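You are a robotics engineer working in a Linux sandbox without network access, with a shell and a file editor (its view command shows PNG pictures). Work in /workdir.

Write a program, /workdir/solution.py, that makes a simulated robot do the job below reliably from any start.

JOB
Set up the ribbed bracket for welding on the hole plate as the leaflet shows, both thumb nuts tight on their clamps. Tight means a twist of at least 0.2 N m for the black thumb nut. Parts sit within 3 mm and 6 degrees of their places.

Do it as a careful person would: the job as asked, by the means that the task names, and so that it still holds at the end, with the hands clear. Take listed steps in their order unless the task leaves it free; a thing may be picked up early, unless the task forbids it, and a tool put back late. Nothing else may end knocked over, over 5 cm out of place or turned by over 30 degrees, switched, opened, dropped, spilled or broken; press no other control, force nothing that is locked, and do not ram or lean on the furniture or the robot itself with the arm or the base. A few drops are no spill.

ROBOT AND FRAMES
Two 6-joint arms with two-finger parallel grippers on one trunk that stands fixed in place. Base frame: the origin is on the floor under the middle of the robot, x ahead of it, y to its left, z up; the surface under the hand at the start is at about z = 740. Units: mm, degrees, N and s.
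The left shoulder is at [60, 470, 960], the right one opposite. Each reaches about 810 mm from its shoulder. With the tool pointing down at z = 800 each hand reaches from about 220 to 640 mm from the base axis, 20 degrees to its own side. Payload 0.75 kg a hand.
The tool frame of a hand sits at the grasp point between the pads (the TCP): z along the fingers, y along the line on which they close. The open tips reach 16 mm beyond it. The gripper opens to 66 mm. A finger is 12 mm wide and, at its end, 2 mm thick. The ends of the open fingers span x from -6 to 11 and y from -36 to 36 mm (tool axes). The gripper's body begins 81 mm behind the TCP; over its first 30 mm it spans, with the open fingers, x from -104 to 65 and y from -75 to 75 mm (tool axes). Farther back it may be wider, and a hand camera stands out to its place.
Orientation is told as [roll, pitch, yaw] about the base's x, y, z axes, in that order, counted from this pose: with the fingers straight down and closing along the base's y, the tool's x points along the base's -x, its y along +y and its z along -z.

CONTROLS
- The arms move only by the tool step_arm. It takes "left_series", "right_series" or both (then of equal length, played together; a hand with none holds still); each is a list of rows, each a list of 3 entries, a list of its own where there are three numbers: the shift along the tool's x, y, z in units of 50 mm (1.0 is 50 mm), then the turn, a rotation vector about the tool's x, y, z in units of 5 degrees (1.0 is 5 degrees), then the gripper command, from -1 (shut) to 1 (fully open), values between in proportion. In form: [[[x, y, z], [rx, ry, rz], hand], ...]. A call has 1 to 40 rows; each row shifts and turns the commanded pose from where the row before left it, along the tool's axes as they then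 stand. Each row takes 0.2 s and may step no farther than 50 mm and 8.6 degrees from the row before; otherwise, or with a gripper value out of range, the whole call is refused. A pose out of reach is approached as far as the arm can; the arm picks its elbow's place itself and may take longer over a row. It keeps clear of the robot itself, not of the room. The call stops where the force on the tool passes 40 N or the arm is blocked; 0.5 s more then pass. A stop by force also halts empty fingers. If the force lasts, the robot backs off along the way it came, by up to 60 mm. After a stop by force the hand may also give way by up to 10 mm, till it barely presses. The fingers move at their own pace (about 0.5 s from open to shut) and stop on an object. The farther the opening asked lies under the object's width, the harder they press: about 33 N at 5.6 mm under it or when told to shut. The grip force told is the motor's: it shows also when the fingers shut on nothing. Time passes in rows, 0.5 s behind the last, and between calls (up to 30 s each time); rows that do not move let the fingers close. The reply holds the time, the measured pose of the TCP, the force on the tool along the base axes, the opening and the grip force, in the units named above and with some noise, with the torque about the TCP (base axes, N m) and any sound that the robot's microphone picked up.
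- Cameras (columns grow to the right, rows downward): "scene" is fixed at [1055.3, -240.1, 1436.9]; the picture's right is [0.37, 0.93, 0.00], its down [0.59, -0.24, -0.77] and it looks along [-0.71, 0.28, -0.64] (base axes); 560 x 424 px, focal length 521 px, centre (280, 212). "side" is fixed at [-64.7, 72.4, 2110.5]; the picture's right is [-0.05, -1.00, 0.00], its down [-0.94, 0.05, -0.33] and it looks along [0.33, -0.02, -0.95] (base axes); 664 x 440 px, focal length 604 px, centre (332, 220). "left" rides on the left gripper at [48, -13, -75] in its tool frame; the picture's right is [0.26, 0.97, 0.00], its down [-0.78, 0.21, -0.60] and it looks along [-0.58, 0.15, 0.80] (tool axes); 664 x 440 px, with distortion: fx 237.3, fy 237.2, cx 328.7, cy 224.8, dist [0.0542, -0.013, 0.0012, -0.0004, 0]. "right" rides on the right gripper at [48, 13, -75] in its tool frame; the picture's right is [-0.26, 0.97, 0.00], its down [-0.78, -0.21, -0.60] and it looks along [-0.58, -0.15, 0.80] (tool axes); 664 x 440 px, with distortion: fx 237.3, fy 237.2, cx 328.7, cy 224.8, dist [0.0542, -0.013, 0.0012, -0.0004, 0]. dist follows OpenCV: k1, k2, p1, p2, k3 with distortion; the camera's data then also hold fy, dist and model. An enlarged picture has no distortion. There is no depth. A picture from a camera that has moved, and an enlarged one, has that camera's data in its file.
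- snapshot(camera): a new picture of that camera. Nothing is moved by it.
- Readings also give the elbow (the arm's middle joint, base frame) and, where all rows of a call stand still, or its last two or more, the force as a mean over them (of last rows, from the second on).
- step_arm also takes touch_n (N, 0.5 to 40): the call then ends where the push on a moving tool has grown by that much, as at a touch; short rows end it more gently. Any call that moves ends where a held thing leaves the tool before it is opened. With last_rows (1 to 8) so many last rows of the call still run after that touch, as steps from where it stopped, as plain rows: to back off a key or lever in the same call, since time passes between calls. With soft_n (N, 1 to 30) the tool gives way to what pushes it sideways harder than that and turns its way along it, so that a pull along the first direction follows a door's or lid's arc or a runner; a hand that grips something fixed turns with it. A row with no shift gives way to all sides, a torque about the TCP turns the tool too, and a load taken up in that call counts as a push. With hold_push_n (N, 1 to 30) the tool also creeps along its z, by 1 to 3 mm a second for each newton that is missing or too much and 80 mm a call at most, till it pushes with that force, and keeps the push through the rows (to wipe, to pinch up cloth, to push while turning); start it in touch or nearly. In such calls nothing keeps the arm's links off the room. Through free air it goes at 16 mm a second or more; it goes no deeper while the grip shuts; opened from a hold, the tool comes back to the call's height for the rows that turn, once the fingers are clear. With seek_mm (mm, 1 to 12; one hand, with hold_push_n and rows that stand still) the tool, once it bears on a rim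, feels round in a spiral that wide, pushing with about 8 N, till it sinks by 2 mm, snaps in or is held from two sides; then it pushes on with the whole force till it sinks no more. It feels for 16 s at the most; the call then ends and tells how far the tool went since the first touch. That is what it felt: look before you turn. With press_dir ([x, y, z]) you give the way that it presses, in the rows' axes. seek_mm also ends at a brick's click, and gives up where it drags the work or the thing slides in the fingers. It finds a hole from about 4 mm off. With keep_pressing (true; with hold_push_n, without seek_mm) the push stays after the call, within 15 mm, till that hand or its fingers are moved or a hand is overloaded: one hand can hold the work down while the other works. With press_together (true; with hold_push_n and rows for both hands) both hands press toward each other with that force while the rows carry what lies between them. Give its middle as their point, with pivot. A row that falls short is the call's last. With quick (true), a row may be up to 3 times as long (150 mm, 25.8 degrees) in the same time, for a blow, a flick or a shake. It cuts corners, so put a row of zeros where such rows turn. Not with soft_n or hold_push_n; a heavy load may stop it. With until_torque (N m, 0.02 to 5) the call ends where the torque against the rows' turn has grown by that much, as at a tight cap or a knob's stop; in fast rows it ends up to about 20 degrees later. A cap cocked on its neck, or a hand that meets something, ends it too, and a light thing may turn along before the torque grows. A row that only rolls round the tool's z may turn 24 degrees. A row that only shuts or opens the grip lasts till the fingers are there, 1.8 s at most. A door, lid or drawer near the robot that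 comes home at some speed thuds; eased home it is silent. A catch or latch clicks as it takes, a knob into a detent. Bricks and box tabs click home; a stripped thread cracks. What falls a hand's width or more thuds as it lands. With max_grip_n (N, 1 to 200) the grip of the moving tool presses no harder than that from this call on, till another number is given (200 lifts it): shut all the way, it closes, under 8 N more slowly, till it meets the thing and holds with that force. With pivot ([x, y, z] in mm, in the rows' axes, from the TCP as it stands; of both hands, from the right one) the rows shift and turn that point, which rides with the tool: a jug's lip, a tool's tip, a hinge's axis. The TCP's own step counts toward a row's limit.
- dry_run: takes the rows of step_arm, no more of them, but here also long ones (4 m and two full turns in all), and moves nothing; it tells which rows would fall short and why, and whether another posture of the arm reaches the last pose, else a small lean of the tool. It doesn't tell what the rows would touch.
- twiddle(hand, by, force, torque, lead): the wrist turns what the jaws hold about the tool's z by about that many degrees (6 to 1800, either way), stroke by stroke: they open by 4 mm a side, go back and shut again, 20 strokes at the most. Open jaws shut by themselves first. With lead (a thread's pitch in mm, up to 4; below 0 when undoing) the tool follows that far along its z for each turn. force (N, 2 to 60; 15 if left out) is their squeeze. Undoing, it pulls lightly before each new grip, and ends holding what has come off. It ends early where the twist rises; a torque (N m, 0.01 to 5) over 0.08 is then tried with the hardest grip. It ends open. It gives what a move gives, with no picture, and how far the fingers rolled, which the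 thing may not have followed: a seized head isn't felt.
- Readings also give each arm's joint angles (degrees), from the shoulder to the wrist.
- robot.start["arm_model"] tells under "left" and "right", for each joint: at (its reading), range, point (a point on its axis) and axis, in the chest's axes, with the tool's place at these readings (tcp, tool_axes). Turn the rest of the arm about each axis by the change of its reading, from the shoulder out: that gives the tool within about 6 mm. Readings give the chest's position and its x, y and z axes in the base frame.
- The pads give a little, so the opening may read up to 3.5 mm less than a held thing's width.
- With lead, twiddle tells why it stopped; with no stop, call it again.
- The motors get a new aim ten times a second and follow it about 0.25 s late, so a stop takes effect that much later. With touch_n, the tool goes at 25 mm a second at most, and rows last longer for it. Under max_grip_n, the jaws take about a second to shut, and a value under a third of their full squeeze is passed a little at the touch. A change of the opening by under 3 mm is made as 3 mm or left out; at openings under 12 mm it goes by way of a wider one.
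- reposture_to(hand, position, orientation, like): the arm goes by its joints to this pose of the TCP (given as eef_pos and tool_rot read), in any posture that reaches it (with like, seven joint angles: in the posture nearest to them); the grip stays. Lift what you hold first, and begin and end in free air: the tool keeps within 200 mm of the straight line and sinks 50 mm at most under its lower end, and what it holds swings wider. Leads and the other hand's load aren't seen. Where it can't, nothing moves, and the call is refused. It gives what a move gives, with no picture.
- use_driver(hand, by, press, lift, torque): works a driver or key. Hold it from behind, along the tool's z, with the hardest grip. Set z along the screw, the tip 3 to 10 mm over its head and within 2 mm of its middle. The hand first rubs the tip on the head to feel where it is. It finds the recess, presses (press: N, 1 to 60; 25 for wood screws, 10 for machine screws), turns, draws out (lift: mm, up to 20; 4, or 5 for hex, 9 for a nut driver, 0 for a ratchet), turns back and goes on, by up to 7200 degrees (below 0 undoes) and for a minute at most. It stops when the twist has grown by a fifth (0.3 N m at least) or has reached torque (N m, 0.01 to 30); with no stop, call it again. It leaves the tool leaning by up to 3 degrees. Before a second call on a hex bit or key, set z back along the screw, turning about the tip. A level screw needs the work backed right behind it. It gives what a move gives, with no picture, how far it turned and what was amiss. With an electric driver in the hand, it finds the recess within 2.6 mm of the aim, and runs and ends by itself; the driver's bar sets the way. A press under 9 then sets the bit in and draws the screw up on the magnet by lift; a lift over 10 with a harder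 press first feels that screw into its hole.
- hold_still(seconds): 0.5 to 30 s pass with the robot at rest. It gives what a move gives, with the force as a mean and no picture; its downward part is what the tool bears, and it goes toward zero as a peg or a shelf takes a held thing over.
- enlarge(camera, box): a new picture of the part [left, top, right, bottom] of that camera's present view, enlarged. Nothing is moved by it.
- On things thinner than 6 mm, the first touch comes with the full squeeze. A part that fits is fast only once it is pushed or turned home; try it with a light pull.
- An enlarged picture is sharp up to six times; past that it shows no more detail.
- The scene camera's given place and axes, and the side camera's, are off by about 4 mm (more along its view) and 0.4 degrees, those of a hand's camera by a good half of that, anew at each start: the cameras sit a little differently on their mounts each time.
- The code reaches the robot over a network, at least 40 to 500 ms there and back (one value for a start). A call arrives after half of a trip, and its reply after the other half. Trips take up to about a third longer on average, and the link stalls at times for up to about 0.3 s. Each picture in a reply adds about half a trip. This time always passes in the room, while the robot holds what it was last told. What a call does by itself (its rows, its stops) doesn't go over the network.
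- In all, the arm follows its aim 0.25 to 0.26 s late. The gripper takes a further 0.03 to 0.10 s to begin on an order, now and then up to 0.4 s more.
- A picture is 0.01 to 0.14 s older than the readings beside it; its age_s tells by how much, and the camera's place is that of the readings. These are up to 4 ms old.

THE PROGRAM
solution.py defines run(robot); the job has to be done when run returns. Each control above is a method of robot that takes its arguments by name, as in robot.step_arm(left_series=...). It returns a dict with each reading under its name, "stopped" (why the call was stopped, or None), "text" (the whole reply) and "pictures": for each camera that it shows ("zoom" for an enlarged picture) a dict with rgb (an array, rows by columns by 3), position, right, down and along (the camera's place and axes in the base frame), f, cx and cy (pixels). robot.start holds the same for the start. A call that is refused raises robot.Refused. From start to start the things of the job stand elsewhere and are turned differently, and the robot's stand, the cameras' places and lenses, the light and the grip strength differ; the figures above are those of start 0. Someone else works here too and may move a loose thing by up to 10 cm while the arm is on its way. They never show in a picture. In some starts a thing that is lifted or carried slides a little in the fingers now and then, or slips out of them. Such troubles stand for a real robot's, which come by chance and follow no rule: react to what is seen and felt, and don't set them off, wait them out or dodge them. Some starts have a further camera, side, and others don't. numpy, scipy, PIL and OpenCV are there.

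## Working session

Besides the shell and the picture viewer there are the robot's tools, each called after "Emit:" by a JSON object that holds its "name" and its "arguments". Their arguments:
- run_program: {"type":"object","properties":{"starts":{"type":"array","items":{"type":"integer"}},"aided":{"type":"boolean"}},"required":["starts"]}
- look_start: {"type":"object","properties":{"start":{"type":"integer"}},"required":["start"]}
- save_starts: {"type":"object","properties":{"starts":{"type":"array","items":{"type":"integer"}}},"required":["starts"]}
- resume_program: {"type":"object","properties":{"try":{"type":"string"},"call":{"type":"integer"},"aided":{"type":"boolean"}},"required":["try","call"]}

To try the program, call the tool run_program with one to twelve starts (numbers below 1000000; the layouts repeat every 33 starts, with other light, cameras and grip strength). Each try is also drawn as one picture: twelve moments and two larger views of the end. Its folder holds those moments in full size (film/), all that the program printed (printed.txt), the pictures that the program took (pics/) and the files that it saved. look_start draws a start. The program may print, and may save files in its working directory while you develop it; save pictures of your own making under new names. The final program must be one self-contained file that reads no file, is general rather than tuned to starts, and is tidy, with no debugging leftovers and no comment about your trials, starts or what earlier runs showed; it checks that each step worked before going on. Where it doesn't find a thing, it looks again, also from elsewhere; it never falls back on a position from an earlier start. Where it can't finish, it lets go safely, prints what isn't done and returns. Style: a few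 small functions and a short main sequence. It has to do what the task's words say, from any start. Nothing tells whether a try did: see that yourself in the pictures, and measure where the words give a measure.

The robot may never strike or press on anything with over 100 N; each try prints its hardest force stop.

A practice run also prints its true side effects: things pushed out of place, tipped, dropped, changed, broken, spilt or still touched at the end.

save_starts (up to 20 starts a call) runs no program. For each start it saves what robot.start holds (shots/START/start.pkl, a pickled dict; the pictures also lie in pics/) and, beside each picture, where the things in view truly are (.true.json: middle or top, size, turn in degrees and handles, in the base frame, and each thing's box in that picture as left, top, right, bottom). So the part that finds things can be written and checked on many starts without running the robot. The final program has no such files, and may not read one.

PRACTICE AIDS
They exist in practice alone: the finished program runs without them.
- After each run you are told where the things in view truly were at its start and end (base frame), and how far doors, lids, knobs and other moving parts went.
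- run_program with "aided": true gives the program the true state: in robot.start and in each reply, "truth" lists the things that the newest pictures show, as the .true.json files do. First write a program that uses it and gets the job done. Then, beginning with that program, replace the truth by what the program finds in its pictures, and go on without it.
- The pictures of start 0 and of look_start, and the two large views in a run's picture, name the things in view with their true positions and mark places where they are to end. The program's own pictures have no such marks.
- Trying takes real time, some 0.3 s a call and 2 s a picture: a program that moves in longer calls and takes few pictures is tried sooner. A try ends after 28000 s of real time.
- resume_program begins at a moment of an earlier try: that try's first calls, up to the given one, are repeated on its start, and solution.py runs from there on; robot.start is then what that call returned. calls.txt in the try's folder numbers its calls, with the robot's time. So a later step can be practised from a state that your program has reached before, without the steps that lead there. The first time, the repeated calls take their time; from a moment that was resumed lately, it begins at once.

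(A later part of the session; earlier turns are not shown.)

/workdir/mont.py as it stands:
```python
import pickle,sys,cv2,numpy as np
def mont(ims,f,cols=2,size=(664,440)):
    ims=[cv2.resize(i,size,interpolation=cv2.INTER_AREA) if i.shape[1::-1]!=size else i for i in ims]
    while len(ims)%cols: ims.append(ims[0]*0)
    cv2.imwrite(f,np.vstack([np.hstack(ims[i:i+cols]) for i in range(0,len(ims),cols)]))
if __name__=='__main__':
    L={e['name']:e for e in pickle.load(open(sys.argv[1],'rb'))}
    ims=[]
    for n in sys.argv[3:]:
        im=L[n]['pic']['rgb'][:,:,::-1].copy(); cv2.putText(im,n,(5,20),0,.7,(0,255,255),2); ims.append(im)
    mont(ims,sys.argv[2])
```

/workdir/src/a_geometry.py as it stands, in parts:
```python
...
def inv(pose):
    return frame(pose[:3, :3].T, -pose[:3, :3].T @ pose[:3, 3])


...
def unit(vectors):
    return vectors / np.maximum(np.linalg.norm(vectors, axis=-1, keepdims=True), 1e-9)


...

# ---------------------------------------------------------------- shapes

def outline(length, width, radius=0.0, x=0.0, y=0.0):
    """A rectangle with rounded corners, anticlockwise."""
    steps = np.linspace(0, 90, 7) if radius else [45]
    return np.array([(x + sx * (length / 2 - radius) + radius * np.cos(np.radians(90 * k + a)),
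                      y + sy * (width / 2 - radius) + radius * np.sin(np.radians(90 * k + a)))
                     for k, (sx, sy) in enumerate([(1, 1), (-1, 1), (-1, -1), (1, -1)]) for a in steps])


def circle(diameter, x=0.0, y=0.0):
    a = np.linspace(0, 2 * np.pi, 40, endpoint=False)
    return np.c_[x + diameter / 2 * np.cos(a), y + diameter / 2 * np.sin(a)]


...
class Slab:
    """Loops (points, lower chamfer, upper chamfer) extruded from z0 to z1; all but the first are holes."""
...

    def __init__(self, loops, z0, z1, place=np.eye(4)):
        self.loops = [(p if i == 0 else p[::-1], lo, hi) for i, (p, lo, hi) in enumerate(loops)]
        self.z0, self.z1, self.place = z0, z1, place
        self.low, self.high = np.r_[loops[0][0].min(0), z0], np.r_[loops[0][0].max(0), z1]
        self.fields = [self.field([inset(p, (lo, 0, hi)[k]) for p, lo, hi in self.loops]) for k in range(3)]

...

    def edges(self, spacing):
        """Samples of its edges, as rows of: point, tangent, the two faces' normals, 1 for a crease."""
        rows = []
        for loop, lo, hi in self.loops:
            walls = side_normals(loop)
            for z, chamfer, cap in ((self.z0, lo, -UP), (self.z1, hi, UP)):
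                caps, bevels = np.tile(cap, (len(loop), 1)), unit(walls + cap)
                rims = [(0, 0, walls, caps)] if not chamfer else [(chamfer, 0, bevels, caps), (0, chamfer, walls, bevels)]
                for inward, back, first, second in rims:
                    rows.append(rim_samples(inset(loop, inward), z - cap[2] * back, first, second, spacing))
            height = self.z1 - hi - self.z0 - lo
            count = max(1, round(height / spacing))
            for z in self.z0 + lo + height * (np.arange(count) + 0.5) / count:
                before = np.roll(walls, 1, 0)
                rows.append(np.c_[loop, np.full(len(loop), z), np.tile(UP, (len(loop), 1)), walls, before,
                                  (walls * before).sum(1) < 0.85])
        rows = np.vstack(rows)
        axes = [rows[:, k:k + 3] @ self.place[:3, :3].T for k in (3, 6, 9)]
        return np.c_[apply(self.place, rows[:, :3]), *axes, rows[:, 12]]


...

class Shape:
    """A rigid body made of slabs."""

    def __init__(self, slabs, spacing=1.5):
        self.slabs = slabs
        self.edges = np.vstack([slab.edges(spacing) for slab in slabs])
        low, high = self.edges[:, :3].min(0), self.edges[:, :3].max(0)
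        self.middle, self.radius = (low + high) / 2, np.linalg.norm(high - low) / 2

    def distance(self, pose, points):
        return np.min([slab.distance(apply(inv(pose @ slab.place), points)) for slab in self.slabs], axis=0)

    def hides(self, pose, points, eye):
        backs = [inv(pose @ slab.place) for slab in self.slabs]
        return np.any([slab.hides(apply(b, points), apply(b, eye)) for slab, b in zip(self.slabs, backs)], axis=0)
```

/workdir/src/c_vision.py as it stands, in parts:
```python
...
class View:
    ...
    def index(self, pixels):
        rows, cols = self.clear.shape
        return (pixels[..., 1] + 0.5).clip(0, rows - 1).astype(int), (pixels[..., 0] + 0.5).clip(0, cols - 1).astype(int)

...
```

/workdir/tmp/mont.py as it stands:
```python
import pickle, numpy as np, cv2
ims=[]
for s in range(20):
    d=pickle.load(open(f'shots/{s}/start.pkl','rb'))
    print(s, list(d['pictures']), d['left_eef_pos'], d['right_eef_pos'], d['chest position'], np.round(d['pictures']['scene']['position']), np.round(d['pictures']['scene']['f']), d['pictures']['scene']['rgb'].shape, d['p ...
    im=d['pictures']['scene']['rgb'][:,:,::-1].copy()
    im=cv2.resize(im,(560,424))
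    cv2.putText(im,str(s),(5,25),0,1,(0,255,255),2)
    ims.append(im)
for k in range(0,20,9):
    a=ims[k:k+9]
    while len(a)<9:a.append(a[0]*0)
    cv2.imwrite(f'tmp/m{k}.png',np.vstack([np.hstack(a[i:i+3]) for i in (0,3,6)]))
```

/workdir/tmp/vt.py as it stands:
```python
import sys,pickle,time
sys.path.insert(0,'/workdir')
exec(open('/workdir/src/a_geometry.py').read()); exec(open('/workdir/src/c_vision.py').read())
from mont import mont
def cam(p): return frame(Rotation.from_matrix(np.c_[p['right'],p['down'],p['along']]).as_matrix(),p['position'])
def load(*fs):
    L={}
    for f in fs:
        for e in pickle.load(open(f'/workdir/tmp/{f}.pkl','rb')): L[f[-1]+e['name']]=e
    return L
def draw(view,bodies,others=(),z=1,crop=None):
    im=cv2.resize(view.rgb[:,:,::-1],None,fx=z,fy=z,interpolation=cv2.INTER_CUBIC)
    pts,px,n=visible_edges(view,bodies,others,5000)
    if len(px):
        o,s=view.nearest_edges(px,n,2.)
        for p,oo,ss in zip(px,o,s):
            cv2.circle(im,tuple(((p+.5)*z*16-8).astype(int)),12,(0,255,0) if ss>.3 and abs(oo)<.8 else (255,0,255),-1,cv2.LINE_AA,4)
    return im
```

View /workdir/tmp/a.png

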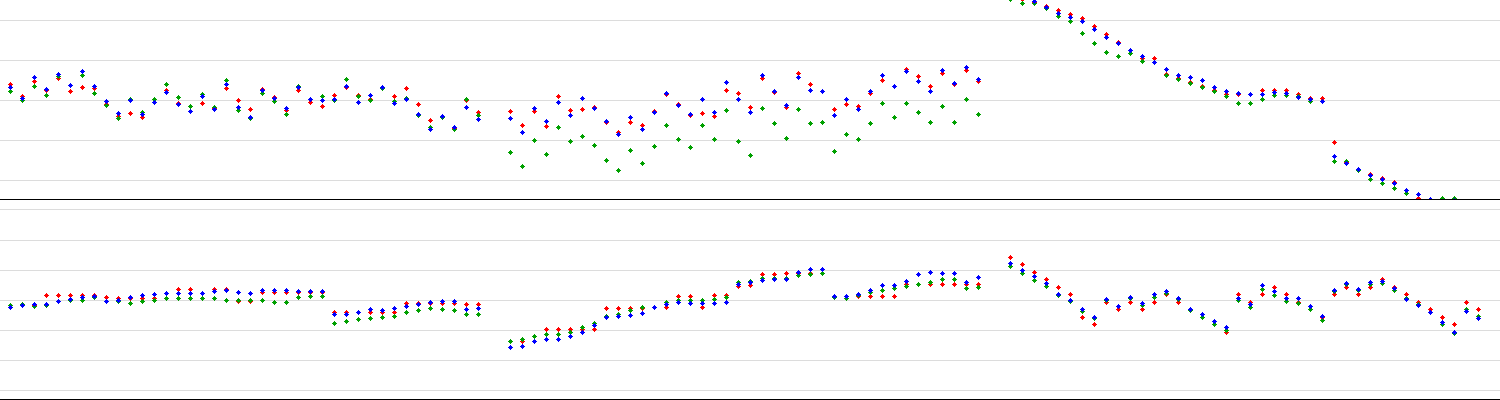

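```bash
cd /workdir; cp -r src tmp/src_old; sed -i 's#/workdir/src/#/workdir/tmp/src_old/#g' tmp/vt.py
python - <<'E'
s=open('src/a_geometry.py').read()
head=s[:s.index('# ---------------------------------------------------------------- shapes')]
new='''"""Sets up the ribbed bracket on the hole plate, as the leaflet shows.

Things are found by laying edge models of them on camera pictures. All poses are 4 x 4 matrices in the station's
frame: origin in the middle of the hole plate's top, x away from the robot, y along the plate, z up; mm and degrees.
"""
import itertools

import cv2
import numpy as np
from numpy.linalg import inv, norm
from scipy.spatial import ConvexHull, cKDTree
from scipy.spatial.transform import Rotation

# ---------------------------------------------------------------- poses

UP = np.array([0.0, 0.0, 1.0])
SAME = np.eye(4)


def rot(vector):
    return Rotation.from_rotvec(np.radians(vector)).as_matrix()


def rotvec(matrix):
    return np.degrees(Rotation.from_matrix(matrix).as_rotvec())


def frame(axes=np.eye(3), origin=(0, 0, 0)):
    pose = np.eye(4)
    pose[:3, :3], pose[:3, 3] = axes, origin
    return pose


def shift(*offset):
    return frame(origin=offset)


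def turn(axis, degrees):
    """A turn about axis 0, 1 or 2; an array of angles gives an array of turns."""
    radians, i, j = np.radians(degrees), (axis + 1) % 3, (axis + 2) % 3
    pose = np.tile(SAME, (*np.shape(radians), 1, 1))
    pose[..., i, i] = pose[..., j, j] = np.cos(radians)
    pose[..., j, i], pose[..., i, j] = np.sin(radians), -np.sin(radians)
    return pose


def apply(pose, points):
    """The points moved by a pose, or by each of an array of poses."""
    origin = pose[..., None, :3, 3] if pose.ndim > 2 else pose[:3, 3]
    return np.asarray(points, float) @ np.swapaxes(pose[..., :3, :3], -1, -2) + origin


def unit(vectors):
    return vectors / np.maximum(norm(vectors, axis=-1, keepdims=True), 1e-9)


def motion(step, about=np.zeros(3)):
    """The motion of a step (shift, rotation vector) that turns about the given point."""
    return frame(rot(step[3:]), about + step[:3]) @ shift(*-about)


def gap(start, end):
    """The step (shift, rotation vector) that leads from one pose to another."""
    return np.r_[end[:3, 3] - start[:3, 3], rotvec(end[:3, :3] @ start[:3, :3].T)]


def angle(a, b):
    return np.degrees(np.arccos(np.clip((a * b).sum(-1), -1, 1)))


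def ramp(value, start, full):
    """0 up to start, 1 at full, and growing on from there."""
    return np.maximum((value - start) / (full - start), 0)


def doubt(shifts, turns, axes=SAME):
    """A spread: one column for each way in which a pose may be off by one sigma, along and about the given axes."""
    return np.kron(np.eye(2), axes[:3, :3]) * np.r_[np.broadcast_to(shifts, 3), np.broadcast_to(turns, 3)]


'''
s=s.replace(head,new).replace('np.linalg.norm','norm').replace('place=np.eye(4)','place=SAME')
s=s.replace('''    def edges(self, spacing):''','''    def solid(self):
        """Points that fill it, 2 mm apart at most."""
        axes = [np.linspace(lo + 0.2, hi - 0.2, int((hi - lo) / 2) + 2) for lo, hi in zip(self.low, self.high)]
        points = np.stack(np.meshgrid(*axes), -1).reshape(-1, 3)
        return apply(self.place, points[self.distance(points) < 0.4])

    def edges(self, spacing):''')
s=s[:s.index('class Shape:')]+'''class Shape:
    """A rigid body made of slabs."""

    def __init__(self, *slabs, spacing=1.2):
        self.slabs = slabs
        self.edges = np.vstack([slab.edges(spacing) for slab in slabs])
        self.solid = np.vstack([slab.solid() for slab in slabs])
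        self.corners = self.edges[ConvexHull(self.edges[:, :3]).vertices, :3]
        self.middle = self.solid.mean(0)
        self.radius = norm(self.corners - self.middle, axis=1).max()

    def distance(self, points):
        return np.min([slab.distance(apply(inv(slab.place), points)) for slab in self.slabs], axis=0)

    def hides(self, pose, points, eye):
        backs = [inv(pose @ slab.place) for slab in self.slabs]
        return np.any([slab.hides(apply(b, points), apply(b, eye)) for slab, b in zip(self.slabs, backs)], axis=0)


def hull_points(corners, spacing):
    """Points that cover the surface of the corners' convex hull."""
    points = [corners]
    for a, b, c in corners[ConvexHull(corners).simplices]:
        count = int(norm([a - b, b - c, c - a], axis=1).max() / spacing) + 1
        shares = np.array([(i, j) for i in range(count + 1) for j in range(count + 1 - i)]) / count
        points.append(a + shares @ [b - a, c - a])
    points = np.vstack(points)
    return points[np.unique(np.round(points / spacing), axis=0, return_index=True)[1]]


'''
open('src/a_geometry.py','w').write(s)
E
cat > src/b_things.py <<'E'
# ---------------------------------------------------------------- the gripper (tool axes)

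TIP = np.array([3.0, 0.0, 16.0])
OPEN = 66.0
FINGER = [(16, -2, 8, 0, 3), (-15, -13.5, 14.5, 3, 16.5), (-34, -21, 19, 4.8, 22), (-43, -26, 28, 5.7, 24),
          (-53, -30, 29, 6.5, 25), (-72, -25, 22, 7, 26)]  # sections: z, x from, x to, y from, y to
BODY = [([(-26, -72), (24, -72), (32, -94), (32, -101), (-36, -101), (-36, -94)], 76),
        ([(-40, -100), (-104, -92), (-116, -118), (-74, -139), (-40, -133)], 25),
        ([(20, -86), (46, -75), (57, -69), (66, -84), (52, -93), (20, -93)], 22),
        ([(-36, -101), (20, -101), (38, -135), (38, -200), (-30, -200)], 32)]  # outlines in x and z, half widths
FINGER_BLOCKS = [(np.array([(x, side * y, z) for z, *span in pair for x in span[:2] for y in span[2:]], float), side)
                 for pair in zip(FINGER, FINGER[1:]) for side in (-1, 1)]
BLOCKS = FINGER_BLOCKS + [(np.array([(x, y, z) for x, z in loop for y in (-half, half)], float), 0) for loop, half in BODY]
SKIN = np.vstack([np.c_[points, np.full(len(points), side)] for corners, side in BLOCKS
                  for points in [hull_points(corners, np.interp(corners[:, 2].max(), [-100, -30, 16], [18, 10, 4]))]])
SKIN_ROOM = np.minimum((TIP[2] - SKIN[:, 2]) * 0.06, 6)


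def gripper_skin(opening):
    """Points on the gripper at an opening, or at each of an array of openings."""
    return SKIN[:, :3] + np.multiply.outer(opening, np.outer(SKIN[:, 3], [0, 0.5, 0]))


class Fingertips:
    """The edges of the open fingertips that the hand's own camera sees; it can be fitted like a Shape."""

    def __init__(self):
        lines = [((7.8, 0, 16), (-1.6, 0, 16), 12), ((-1.6, 0, 16), (-21.9, 5.6, -40), 50), ((7.8, 3.1, 16), (14.2, 16.4, -15), 30)]
        rows = []
        for side, (start, end, count) in itertools.product((-1, 1), lines):
            start, end = ((np.array(p) + [0, OPEN / 2, 0]) * [1, side, 1] for p in (start, end))
            rows += [np.r_[start + share * (end - start), unit(end - start), UP, -UP, 1] for share in np.linspace(0.08, 0.92, count)]
        self.edges = np.array(rows)

    def hides(self, pose, points, eye):
        return np.zeros(len(points), bool)


# ---------------------------------------------------------------- the station and the parts

TABLE = -25.0
ACROSS = turn(2, 90)
ON_EDGE = turn(0, 90)
DOWN = turn(1, 180)
STUD_HEIGHT = 28.6

HOLE_PLATE = Shape(Slab([(outline(140, 290, 5), 0, 0)] + [(circle(16.3, x, y), 0, 1.05) for x in (-50, 0, 50)
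                                                          for y in range(-125, 126, 50) if x or abs(y) < 100], TABLE, 0),
                   *(Slab([(circle(8, 0, y), 0, 1.1)], 0, STUD_HEIGHT) for y in (-125, 125)), spacing=2)
RACK_SLOTS = {"web": [shift(-20, 290, -15.5) @ ACROSS], "rib": [shift(58, 290 + y, -20) for y in (-66, -22, 22, 66)]}
FURNITURE = [(25, 290, 150, 200, 5), (-20, 290, 14, 112, 24), *((58, 290 + y, 58, 14, 22) for y in (-66, -22, 22, 66)),
             (-140, 220, 44, 220, 10), (-150, 35.5, 93, 19, 10), (-15, -265, 300, 16, 10), (-15, -355, 300, 16, 10)]  # x, y, sizes
TABLE_AREA = np.array([(-250, -560), (290, 560)])


def plate_shape(length, thickness, hole, hole_at, slotted):
    holes = [(circle(hole, x), 0.75, 0.75) for x in (-hole_at, hole_at)]
    slots = [(outline(20.4, 4.4, 0, x), 0.75, 0.75) for x in (-32, 32) if slotted]
    return Shape(Slab([(outline(length, 56, 5), 0, 0), *holes, *slots], 0, thickness), spacing=1.6)


def sheet_shape(half):
    """An upright sheet, 4 mm thick, from the right half of its outline."""
    half = np.array(half, float)
    return Shape(Slab([(np.vstack([half, half[::-1] * [-1, 1]]), 0, 0)], -2, 2, ON_EDGE))


def web_shape():
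    tab = [(22, 0), (22, -3.5), (23, -4.5), (41, -4.5), (42, -3.5), (42, 0)]
    slot = [(3.7, 50), (2.3, 48.6), (2.3, 24.7), (-2.3, 24.7), (-2.3, 48.6), (-3.7, 50)]
    return sheet_shape([*tab, (62, 0), (62, 50), *((48 + x, z) for x, z in slot), *((x, 50 - z) for x, z in tab[::-1]),
                        *((16 + x, z) for x, z in slot)])


class Grasp:
    """A way to hold a part: the tool's pose in the part's frame, the width held and what speaks against it."""

    def __init__(self, point, closing, pitch, depth, width, cost):
        self.pose = shift(*point) @ closing @ turn(1, pitch) @ DOWN @ shift(*(depth * UP - TIP))
        self.point, self.width, self.cost = np.array(point, float), width, cost
        self.opening = min(width + 13, OPEN)


def pinches(point, width, depth=3.0, closing=SAME, cost=0.0, pitches=range(-180, 180, 10)):
    """Grasps that close along the y of the closing axes, leaning about that line by each of the pitches."""
    return [Grasp(point, closing, pitch, depth, width, cost) for pitch in pitches]


def edge_pinches(point, width, thickness, closing=SAME, cost=0.0):
    """Grasps across a plate from the z side of the closing axes, the fingertips level with its far face or past it."""
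    return [Grasp(point, closing, pitch, (thickness / 2 + past - 5 * abs(np.sin(lean))) / np.cos(lean), width, cost + shallow)
            for pitch in range(-55, 56, 5) for lean in [np.radians(pitch)] for past, shallow in ((-0.6, 3), (3, 0.5), (5.5, 0))]


class Kind:
    """What is known of a kind of part.

    turns: its symmetries; rests: the attitudes in which it can lie, the usual one first; entry: the height over its
    place at which it meets its mate; play: the sideways error allowed there; drop: how far it may slide down by itself.
    """

    def __init__(self, name, shape, mass, tint, turns, rests, grasps, entry, play, drop=0.0, tows=()):
        self.name, self.shape, self.mass, self.tint, self.turns = name, shape, mass, tint, np.array(turns)
        self.entry, self.play, self.drop, self.tows = entry, play, drop, list(tows)
        self.rests = [shift(*-apply(rest, shape.middle)[:2], -apply(rest, shape.corners)[:, 2].min()) @ rest for rest in rests]
        self.grasps = [grasp for grasp in grasps if self.admits(grasp)]

    def admits(self, grasp):
        skin = apply(grasp.pose, gripper_skin(grasp.width + 3))
        return (self.shape.distance(skin) > 0.3 + SKIN_ROOM * (SKIN[:, 3] == 0)).all()


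def plate_kind(name, length, thickness, hole, hole_at, mass, tint, entry, play, drop):
    grasps = [grasp for x in (0, -7, 7, -14, 14, -24, 24)
              for grasp in edge_pinches((x, 0, thickness / 2), 56, thickness, cost=(x / 12) ** 2)]
    rim = length / 2 - hole_at - hole / 2
    tows = [grasp for closing in (ACROSS, inv(ACROSS))
            for grasp in edge_pinches((length / 2 - rim / 2, 0, thickness / 2 + 1), rim, thickness - 2, closing)[::3]]
    for grasp in tows:
        grasp.opening = rim + 7
    return Kind(name, plate_shape(length, thickness, hole, hole_at, tint == "steel"), mass, tint, HALF_TURNS, [SAME], grasps,
                entry, play, drop, tows)


def sheet_grasps(places, spans):
    """Grasps by the faces at the given places, and by the edges (closing axes, width) for a sheet that lies flat."""
    faces = [grasp for x, z in places for grasp in pinches((x, 0, z), 4, 5, cost=abs(x) / 30, pitches=range(-90, 91, 5))]
    return faces + [grasp for closing, width in spans for side in (0, 180)
                    for grasp in edge_pinches((0, 0, 25), width, 4, ON_EDGE @ turn(0, side) @ closing, cost=3)[::3]]


HALF_TURNS = turn(2, [0, 180])
SPINS = turn(2, np.arange(0, 360, 15))
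LYING, UPTURNED = turn(1, 90), turn(1, 180)
FLAT = [turn(0, 90)]
FOUR_WAYS = turn(2, [0, 90, 180, 270])

PIN = Kind("locating pin", Shape(Slab([(circle(16), 1.5, 1.5)], 0, 52)), 0.08, "brass",
           [*SPINS, *(shift(0, 0, 52) @ UPTURNED @ SPINS)], [SAME, LYING], pinches((0, 0, 40), 16, 4), 25, 1.2, drop=4)
COPPER = plate_kind("copper plate", 200, 4, 16.5, 75, 0.39, "orange", 27, 1.0, 5)
FOOT = plate_kind("foot plate", 200, 5, 16.5, 75, 0.41, "steel", 23, 1.0, 2)
TOP = plate_kind("top plate", 150, 6, 12.5, 59, 0.37, "steel", 4.5, 0.45, 0)
CLAMP = Kind("strap clamp", Shape(Slab([(outline(55, 24, 3, 8.5), 0, 0), (circle(8.5), 0.6, 0.6)], 9, 21),
                                  Slab([(outline(8.5, 22, 0, -14.5), 0, 0)], 0, 9)), 0.1, "orange",
             [SAME], [turn(1, 11), turn(0, 90), turn(0, -90), UPTURNED, turn(1, -90)],
             [grasp for k, closing in enumerate(FOUR_WAYS) for grasp in
              (pinches((8.5, 0, 15), 55, 2, closing, cost=3) if k % 2 else pinches((6, 0, 15.5), 24, 3, closing))]
             + [grasp for side in (90, -90) for grasp in pinches((10, 0, 15), 12, 3, turn(0, side), cost=3)],
             STUD_HEIGHT - 9, 0.7)
NUT = Kind("thumb nut", Shape(Slab([(circle(26.8), 0, 0), (circle(8.4), 0, 0.5)], 5, 16),
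                              Slab([(circle(18), 0, 0), (circle(8.4), 0.5, 0)], 0, 5)), 0.04, "black",
           SPINS, [SAME, UPTURNED, LYING], pinches((0, 0, 11), 26.8, 3, pitches=range(-180, 180, 5)), STUD_HEIGHT - 21, 0.6)
WEB = Kind("web", web_shape(), 0.19, "steel", HALF_TURNS, FLAT,
           sheet_grasps([(0, 35), (-30, 37), (30, 37)], [(SAME, 50)]), 4.5, 0.45)
RIB = Kind("rib", sheet_shape([(2.3, 25.3), (2.3, 1.4), (3.7, 0), (27, 0), (27, 50)]), 0.08, "steel", HALF_TURNS,
           [*FLAT, SAME], sheet_grasps([(0, 39), (-13, 39), (13, 39)], [(SAME, 50), (ACROSS, 54), (inv(ACROSS), 54)]), 50, 0.6)
BOSS = Kind("weld boss", Shape(Slab([(circle(22), 0, 0.8), (circle(8), 0, 0.6)], 0, 14),
                               Slab([(circle(12), 1.2, 0), (circle(8), 0.3, 0)], -6, 0)), 0.04, "steel",
            SPINS, [SAME, LYING, UPTURNED], pinches((0, 0, 8), 22, 3, pitches=range(-180, 180, 5)), 6, 0.7)

LEAFLET = [(PIN, [shift(0, y, TABLE) for y in (-75, 75)]),
           (COPPER, [ACROSS]),
           (FOOT, [shift(0, 0, 4) @ ACROSS]),
           (CLAMP, [shift(0, -125, 0) @ ACROSS, shift(0, 125, 0) @ inv(ACROSS)]),
           (NUT, [shift(0, y, 21) for y in (-125, 125)]),
           (WEB, [shift(0, 0, 9) @ ACROSS]),
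           (RIB, [shift(0, y, 9) for y in (-48, -16, 16, 48)]),
           (TOP, [shift(0, 0, 59) @ ACROSS]),
           (BOSS, [shift(0, y, 65) for y in (-59, 59)])]


class Part:
    """One part: where it was last seen (None if it is lost) and the place that it has been fitted in, if any."""

    def __init__(self, kind):
        self.kind, self.pose, self.place = kind, None, None

    @property
    def body(self):
        return self.kind.shape, self.pose

    @property
    def middle(self):
        return apply(self.pose, self.kind.shape.middle)


class Mishap(Exception):
    """A step did not go as planned."""


E
cat > tmp/t1.py <<'E'
import time; t=time.time()
exec(open('/workdir/src/a_geometry.py').read()); exec(open('/workdir/src/b_things.py').read())
print(time.time()-t,len(SKIN))
for k,_ in LEAFLET: print(k.name,len(k.grasps),len(k.tows),len(k.shape.edges),len(k.shape.solid),k.shape.middle.round(1))
import resource; print(resource.getrusage(0).ru_maxrss/1e3)
E
python tmp/t1.py
```

```text
0.6614086627960205 936
locating pin 36 0 1792 2080 [ 0. -0. 26.]
copper plate 470 46 1114 11776 [ 0. -0.  2.]
foot plate 470 46 1422 11616 [ 0.  -0.   2.5]
strap clamp 192 0 1122 3572 [ 5.7  0.  13.6]
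thumb nut 72 0 1412 1396 [-0.   0.   8.8]
web 144 0 1114 6556 [-0.4  0.  24.6]
rib 249 0 458 3016 [-0.   0.  25.5]
top plate 480 46 1352 10994 [ 0. -0.  3.]
weld boss 72 0 1626 1124 [ 0.  -0.   5.6]
127.5
```

```bash
cd /workdir; ls; ls src tmp runs | head -150; cat src/a_geometry.py
```

```text
__pycache__
dev.py
kin.py
mont.py
pics
runs
shots
solution.py
src
start0
tmp
runs:
002_start0
004_start0
005_start0
006_start0
007_start10
008_start0
008_start33
008_start66
009_start0
010_start0
011_start0
012_start0
012_start1
012_start14
013_start0
013_start14
014_start0
015_start0

src:
a_geometry.py
b_things.py
c_vision.py

tmp:
a.png
b.png
b1.py
b2.py
b3.py
b4.py
b5.py
band_288.pkl
band_404.pkl
g1.py
g2.py
g3.py
g4.py
g5.py
g6.py
g7.py
g8.py
ga.txt
geo1.pkl
geo2.pkl
geo3.pkl
id1.py
id2.py
id2_1055.pkl
id3.py
id4.py
id5.txt
id6.txt
id_1039.pkl
id_1055.pkl
id_778.pkl
idres.pkl
lay.py
m0.png
m18.png
m9.png
mont.py
ramp.pkl
ramp2.pkl
rect.py
src_old
t1.py
tr.py
tr2.py
vt.py
"""Sets up the ribbed bracket on the hole plate, as the leaflet shows.

Things are found by laying edge models of them on camera pictures. All poses are 4 x 4 matrices in the station's
frame: origin in the middle of the hole plate's top, x away from the robot, y along the plate, z up; mm and degrees.
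"""
import itertools

import cv2
import numpy as np
from numpy.linalg import inv, norm
from scipy.spatial import ConvexHull, cKDTree
from scipy.spatial.transform import Rotation

# ---------------------------------------------------------------- poses

UP = np.array([0.0, 0.0, 1.0])
SAME = np.eye(4)


def rot(vector):
    return Rotation.from_rotvec(np.radians(vector)).as_matrix()


def rotvec(matrix):
    return np.degrees(Rotation.from_matrix(matrix).as_rotvec())


def frame(axes=np.eye(3), origin=(0, 0, 0)):
    pose = np.eye(4)
    pose[:3, :3], pose[:3, 3] = axes, origin
    return pose


def shift(*offset):
    return frame(origin=offset)


def turn(axis, degrees):
    """A turn about axis 0, 1 or 2; an array of angles gives an array of turns."""
    radians, i, j = np.radians(degrees), (axis + 1) % 3, (axis + 2) % 3
    pose = np.tile(SAME, (*np.shape(radians), 1, 1))
    pose[..., i, i] = pose[..., j, j] = np.cos(radians)
    pose[..., j, i], pose[..., i, j] = np.sin(radians), -np.sin(radians)
    return pose


def apply(pose, points):
    """The points moved by a pose, or by each of an array of poses."""
    origin = pose[..., None, :3, 3] if pose.ndim > 2 else pose[:3, 3]
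    return np.asarray(points, float) @ np.swapaxes(pose[..., :3, :3], -1, -2) + origin


def unit(vectors):
    return vectors / np.maximum(norm(vectors, axis=-1, keepdims=True), 1e-9)


def motion(step, about=np.zeros(3)):
    """The motion of a step (shift, rotation vector) that turns about the given point."""
    return frame(rot(step[3:]), about + step[:3]) @ shift(*-about)


def gap(start, end):
    """The step (shift, rotation vector) that leads from one pose to another."""
    return np.r_[end[:3, 3] - start[:3, 3], rotvec(end[:3, :3] @ start[:3, :3].T)]


def angle(a, b):
    return np.degrees(np.arccos(np.clip((a * b).sum(-1), -1, 1)))


def ramp(value, start, full):
    """0 up to start, 1 at full, and growing on from there."""
    return np.maximum((value - start) / (full - start), 0)


def doubt(shifts, turns, axes=SAME):
    """A spread: one column for each way in which a pose may be off by one sigma, along and about the given axes."""
    return np.kron(np.eye(2), axes[:3, :3]) * np.r_[np.broadcast_to(shifts, 3), np.broadcast_to(turns, 3)]


# ---------------------------------------------------------------- shapes

def outline(length, width, radius=0.0, x=0.0, y=0.0):
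    """A rectangle with rounded corners, anticlockwise."""
    steps = np.linspace(0, 90, 7) if radius else [45]
    return np.array([(x + sx * (length / 2 - radius) + radius * np.cos(np.radians(90 * k + a)),
                      y + sy * (width / 2 - radius) + radius * np.sin(np.radians(90 * k + a)))
                     for k, (sx, sy) in enumerate([(1, 1), (-1, 1), (-1, -1), (1, -1)]) for a in steps])


def circle(diameter, x=0.0, y=0.0):
    a = np.linspace(0, 2 * np.pi, 40, endpoint=False)
    return np.c_[x + diameter / 2 * np.cos(a), y + diameter / 2 * np.sin(a)]


def side_normals(loop):
    along = unit(np.roll(loop, -1, 0) - loop)
    return np.c_[along[:, 1], -along[:, 0], np.zeros(len(loop))]


def inset(loop, by):
    after = side_normals(loop)[:, :2]
    before = np.roll(after, 1, 0)
    return loop - by * (after + before) / (1 + (after * before).sum(1, keepdims=True))


class Slab:
    """Loops (points, lower chamfer, upper chamfer) extruded from z0 to z1; all but the first are holes."""
    CELL, RIM = 0.2, 8.0

    def __init__(self, loops, z0, z1, place=SAME):
        self.loops = [(p if i == 0 else p[::-1], lo, hi) for i, (p, lo, hi) in enumerate(loops)]
        self.z0, self.z1, self.place = z0, z1, place
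        self.low, self.high = np.r_[loops[0][0].min(0), z0], np.r_[loops[0][0].max(0), z1]
        self.fields = [self.field([inset(p, (lo, 0, hi)[k]) for p, lo, hi in self.loops]) for k in range(3)]

    def field(self, loops):
        size = np.ceil((self.high - self.low + 2 * self.RIM)[:2] / self.CELL).astype(int) + 1
        solid = np.zeros(size[::-1], np.uint8)
        corners = [np.round((p - self.low[:2] + self.RIM) / self.CELL * 16).astype(np.int32) for p in loops]
        cv2.fillPoly(solid, corners, 1, shift=4)
        return (cv2.distanceTransform(1 - solid, cv2.DIST_L2, 5) - cv2.distanceTransform(solid, cv2.DIST_L2, 5)) * self.CELL

    def distance(self, points):
        """Signed distance of points given in the slab's own frame."""
        flat = points[..., :2] - self.low[:2] + self.RIM
        near = np.clip(flat, 0, (np.array(self.fields[0].shape[::-1]) - 1) * self.CELL)
        col, row = np.moveaxis(np.round(near / self.CELL).astype(int), -1, 0)
        lower, middle, upper = (f[row, col] for f in self.fields)
        under, over = self.z0 - points[..., 2], points[..., 2] - self.z1
        return np.maximum.reduce([middle + norm(flat - near, axis=-1), under, over,
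                                  (lower + under) * 0.707, (upper + over) * 0.707])

    def hides(self, points, eye):
        """Which of the points it hides from the eye (both in its own frame)."""
        rays = eye - points + 1e-9
        a, b = (self.low - points) / rays, (self.high - points) / rays
        enter, leave = np.minimum(a, b).max(1).clip(0), np.maximum(a, b).min(1).clip(None, 1)
        hidden = enter < leave
        share = enter[hidden, None] + (leave - enter)[hidden, None] * np.linspace(0.12, 0.995, 14) ** 2
        hidden[hidden] = (self.distance(points[hidden, None] + share[..., None] * rays[hidden, None]) < -0.05).any(1)
        return hidden

    def solid(self):
        """Points that fill it, 2 mm apart at most."""
        axes = [np.linspace(lo + 0.2, hi - 0.2, int((hi - lo) / 2) + 2) for lo, hi in zip(self.low, self.high)]
        points = np.stack(np.meshgrid(*axes), -1).reshape(-1, 3)
        return apply(self.place, points[self.distance(points) < 0.4])

    def edges(self, spacing):
        """Samples of its edges, as rows of: point, tangent, the two faces' normals, 1 for a crease."""
        rows = []
        for loop, lo, hi in self.loops:
            walls = side_normals(loop)
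            for z, chamfer, cap in ((self.z0, lo, -UP), (self.z1, hi, UP)):
                caps, bevels = np.tile(cap, (len(loop), 1)), unit(walls + cap)
                rims = [(0, 0, walls, caps)] if not chamfer else [(chamfer, 0, bevels, caps), (0, chamfer, walls, bevels)]
                for inward, back, first, second in rims:
                    rows.append(rim_samples(inset(loop, inward), z - cap[2] * back, first, second, spacing))
            height = self.z1 - hi - self.z0 - lo
            count = max(1, round(height / spacing))
            for z in self.z0 + lo + height * (np.arange(count) + 0.5) / count:
                before = np.roll(walls, 1, 0)
                rows.append(np.c_[loop, np.full(len(loop), z), np.tile(UP, (len(loop), 1)), walls, before,
                                  (walls * before).sum(1) < 0.85])
        rows = np.vstack(rows)
        axes = [rows[:, k:k + 3] @ self.place[:3, :3].T for k in (3, 6, 9)]
        return np.c_[apply(self.place, rows[:, :3]), *axes, rows[:, 12]]


def rim_samples(loop, z, first, second, spacing):
    sides = np.roll(loop, -1, 0) - loop
    lengths = norm(sides, axis=1)
    ends = np.cumsum(lengths)
    count = max(12, round(ends[-1] / spacing))
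    at = (np.arange(count) + 0.37) * ends[-1] / count
    k = np.searchsorted(ends, at)
    points = loop[k] + unit(sides[k]) * (at - ends[k] + lengths[k])[:, None]
    return np.c_[points, np.full(count, z), unit(sides[k]), np.zeros(count), first[k], second[k], np.ones(count)]


class Shape:
    """A rigid body made of slabs."""

    def __init__(self, *slabs, spacing=1.2):
        self.slabs = slabs
        self.edges = np.vstack([slab.edges(spacing) for slab in slabs])
        self.solid = np.vstack([slab.solid() for slab in slabs])
        self.corners = self.edges[ConvexHull(self.edges[:, :3]).vertices, :3]
        self.middle = self.solid.mean(0)
        self.radius = norm(self.corners - self.middle, axis=1).max()

    def distance(self, points):
        return np.min([slab.distance(apply(inv(slab.place), points)) for slab in self.slabs], axis=0)

    def hides(self, pose, points, eye):
        backs = [inv(pose @ slab.place) for slab in self.slabs]
        return np.any([slab.hides(apply(b, points), apply(b, eye)) for slab, b in zip(self.slabs, backs)], axis=0)


def hull_points(corners, spacing):
    """Points that cover the surface of the corners' convex hull."""
    points = [corners]
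    for a, b, c in corners[ConvexHull(corners).simplices]:
        count = int(norm([a - b, b - c, c - a], axis=1).max() / spacing) + 1
        shares = np.array([(i, j) for i in range(count + 1) for j in range(count + 1 - i)]) / count
        points.append(a + shares @ [b - a, c - a])
    points = np.vstack(points)
    return points[np.unique(np.round(points / spacing), axis=0, return_index=True)[1]]
```

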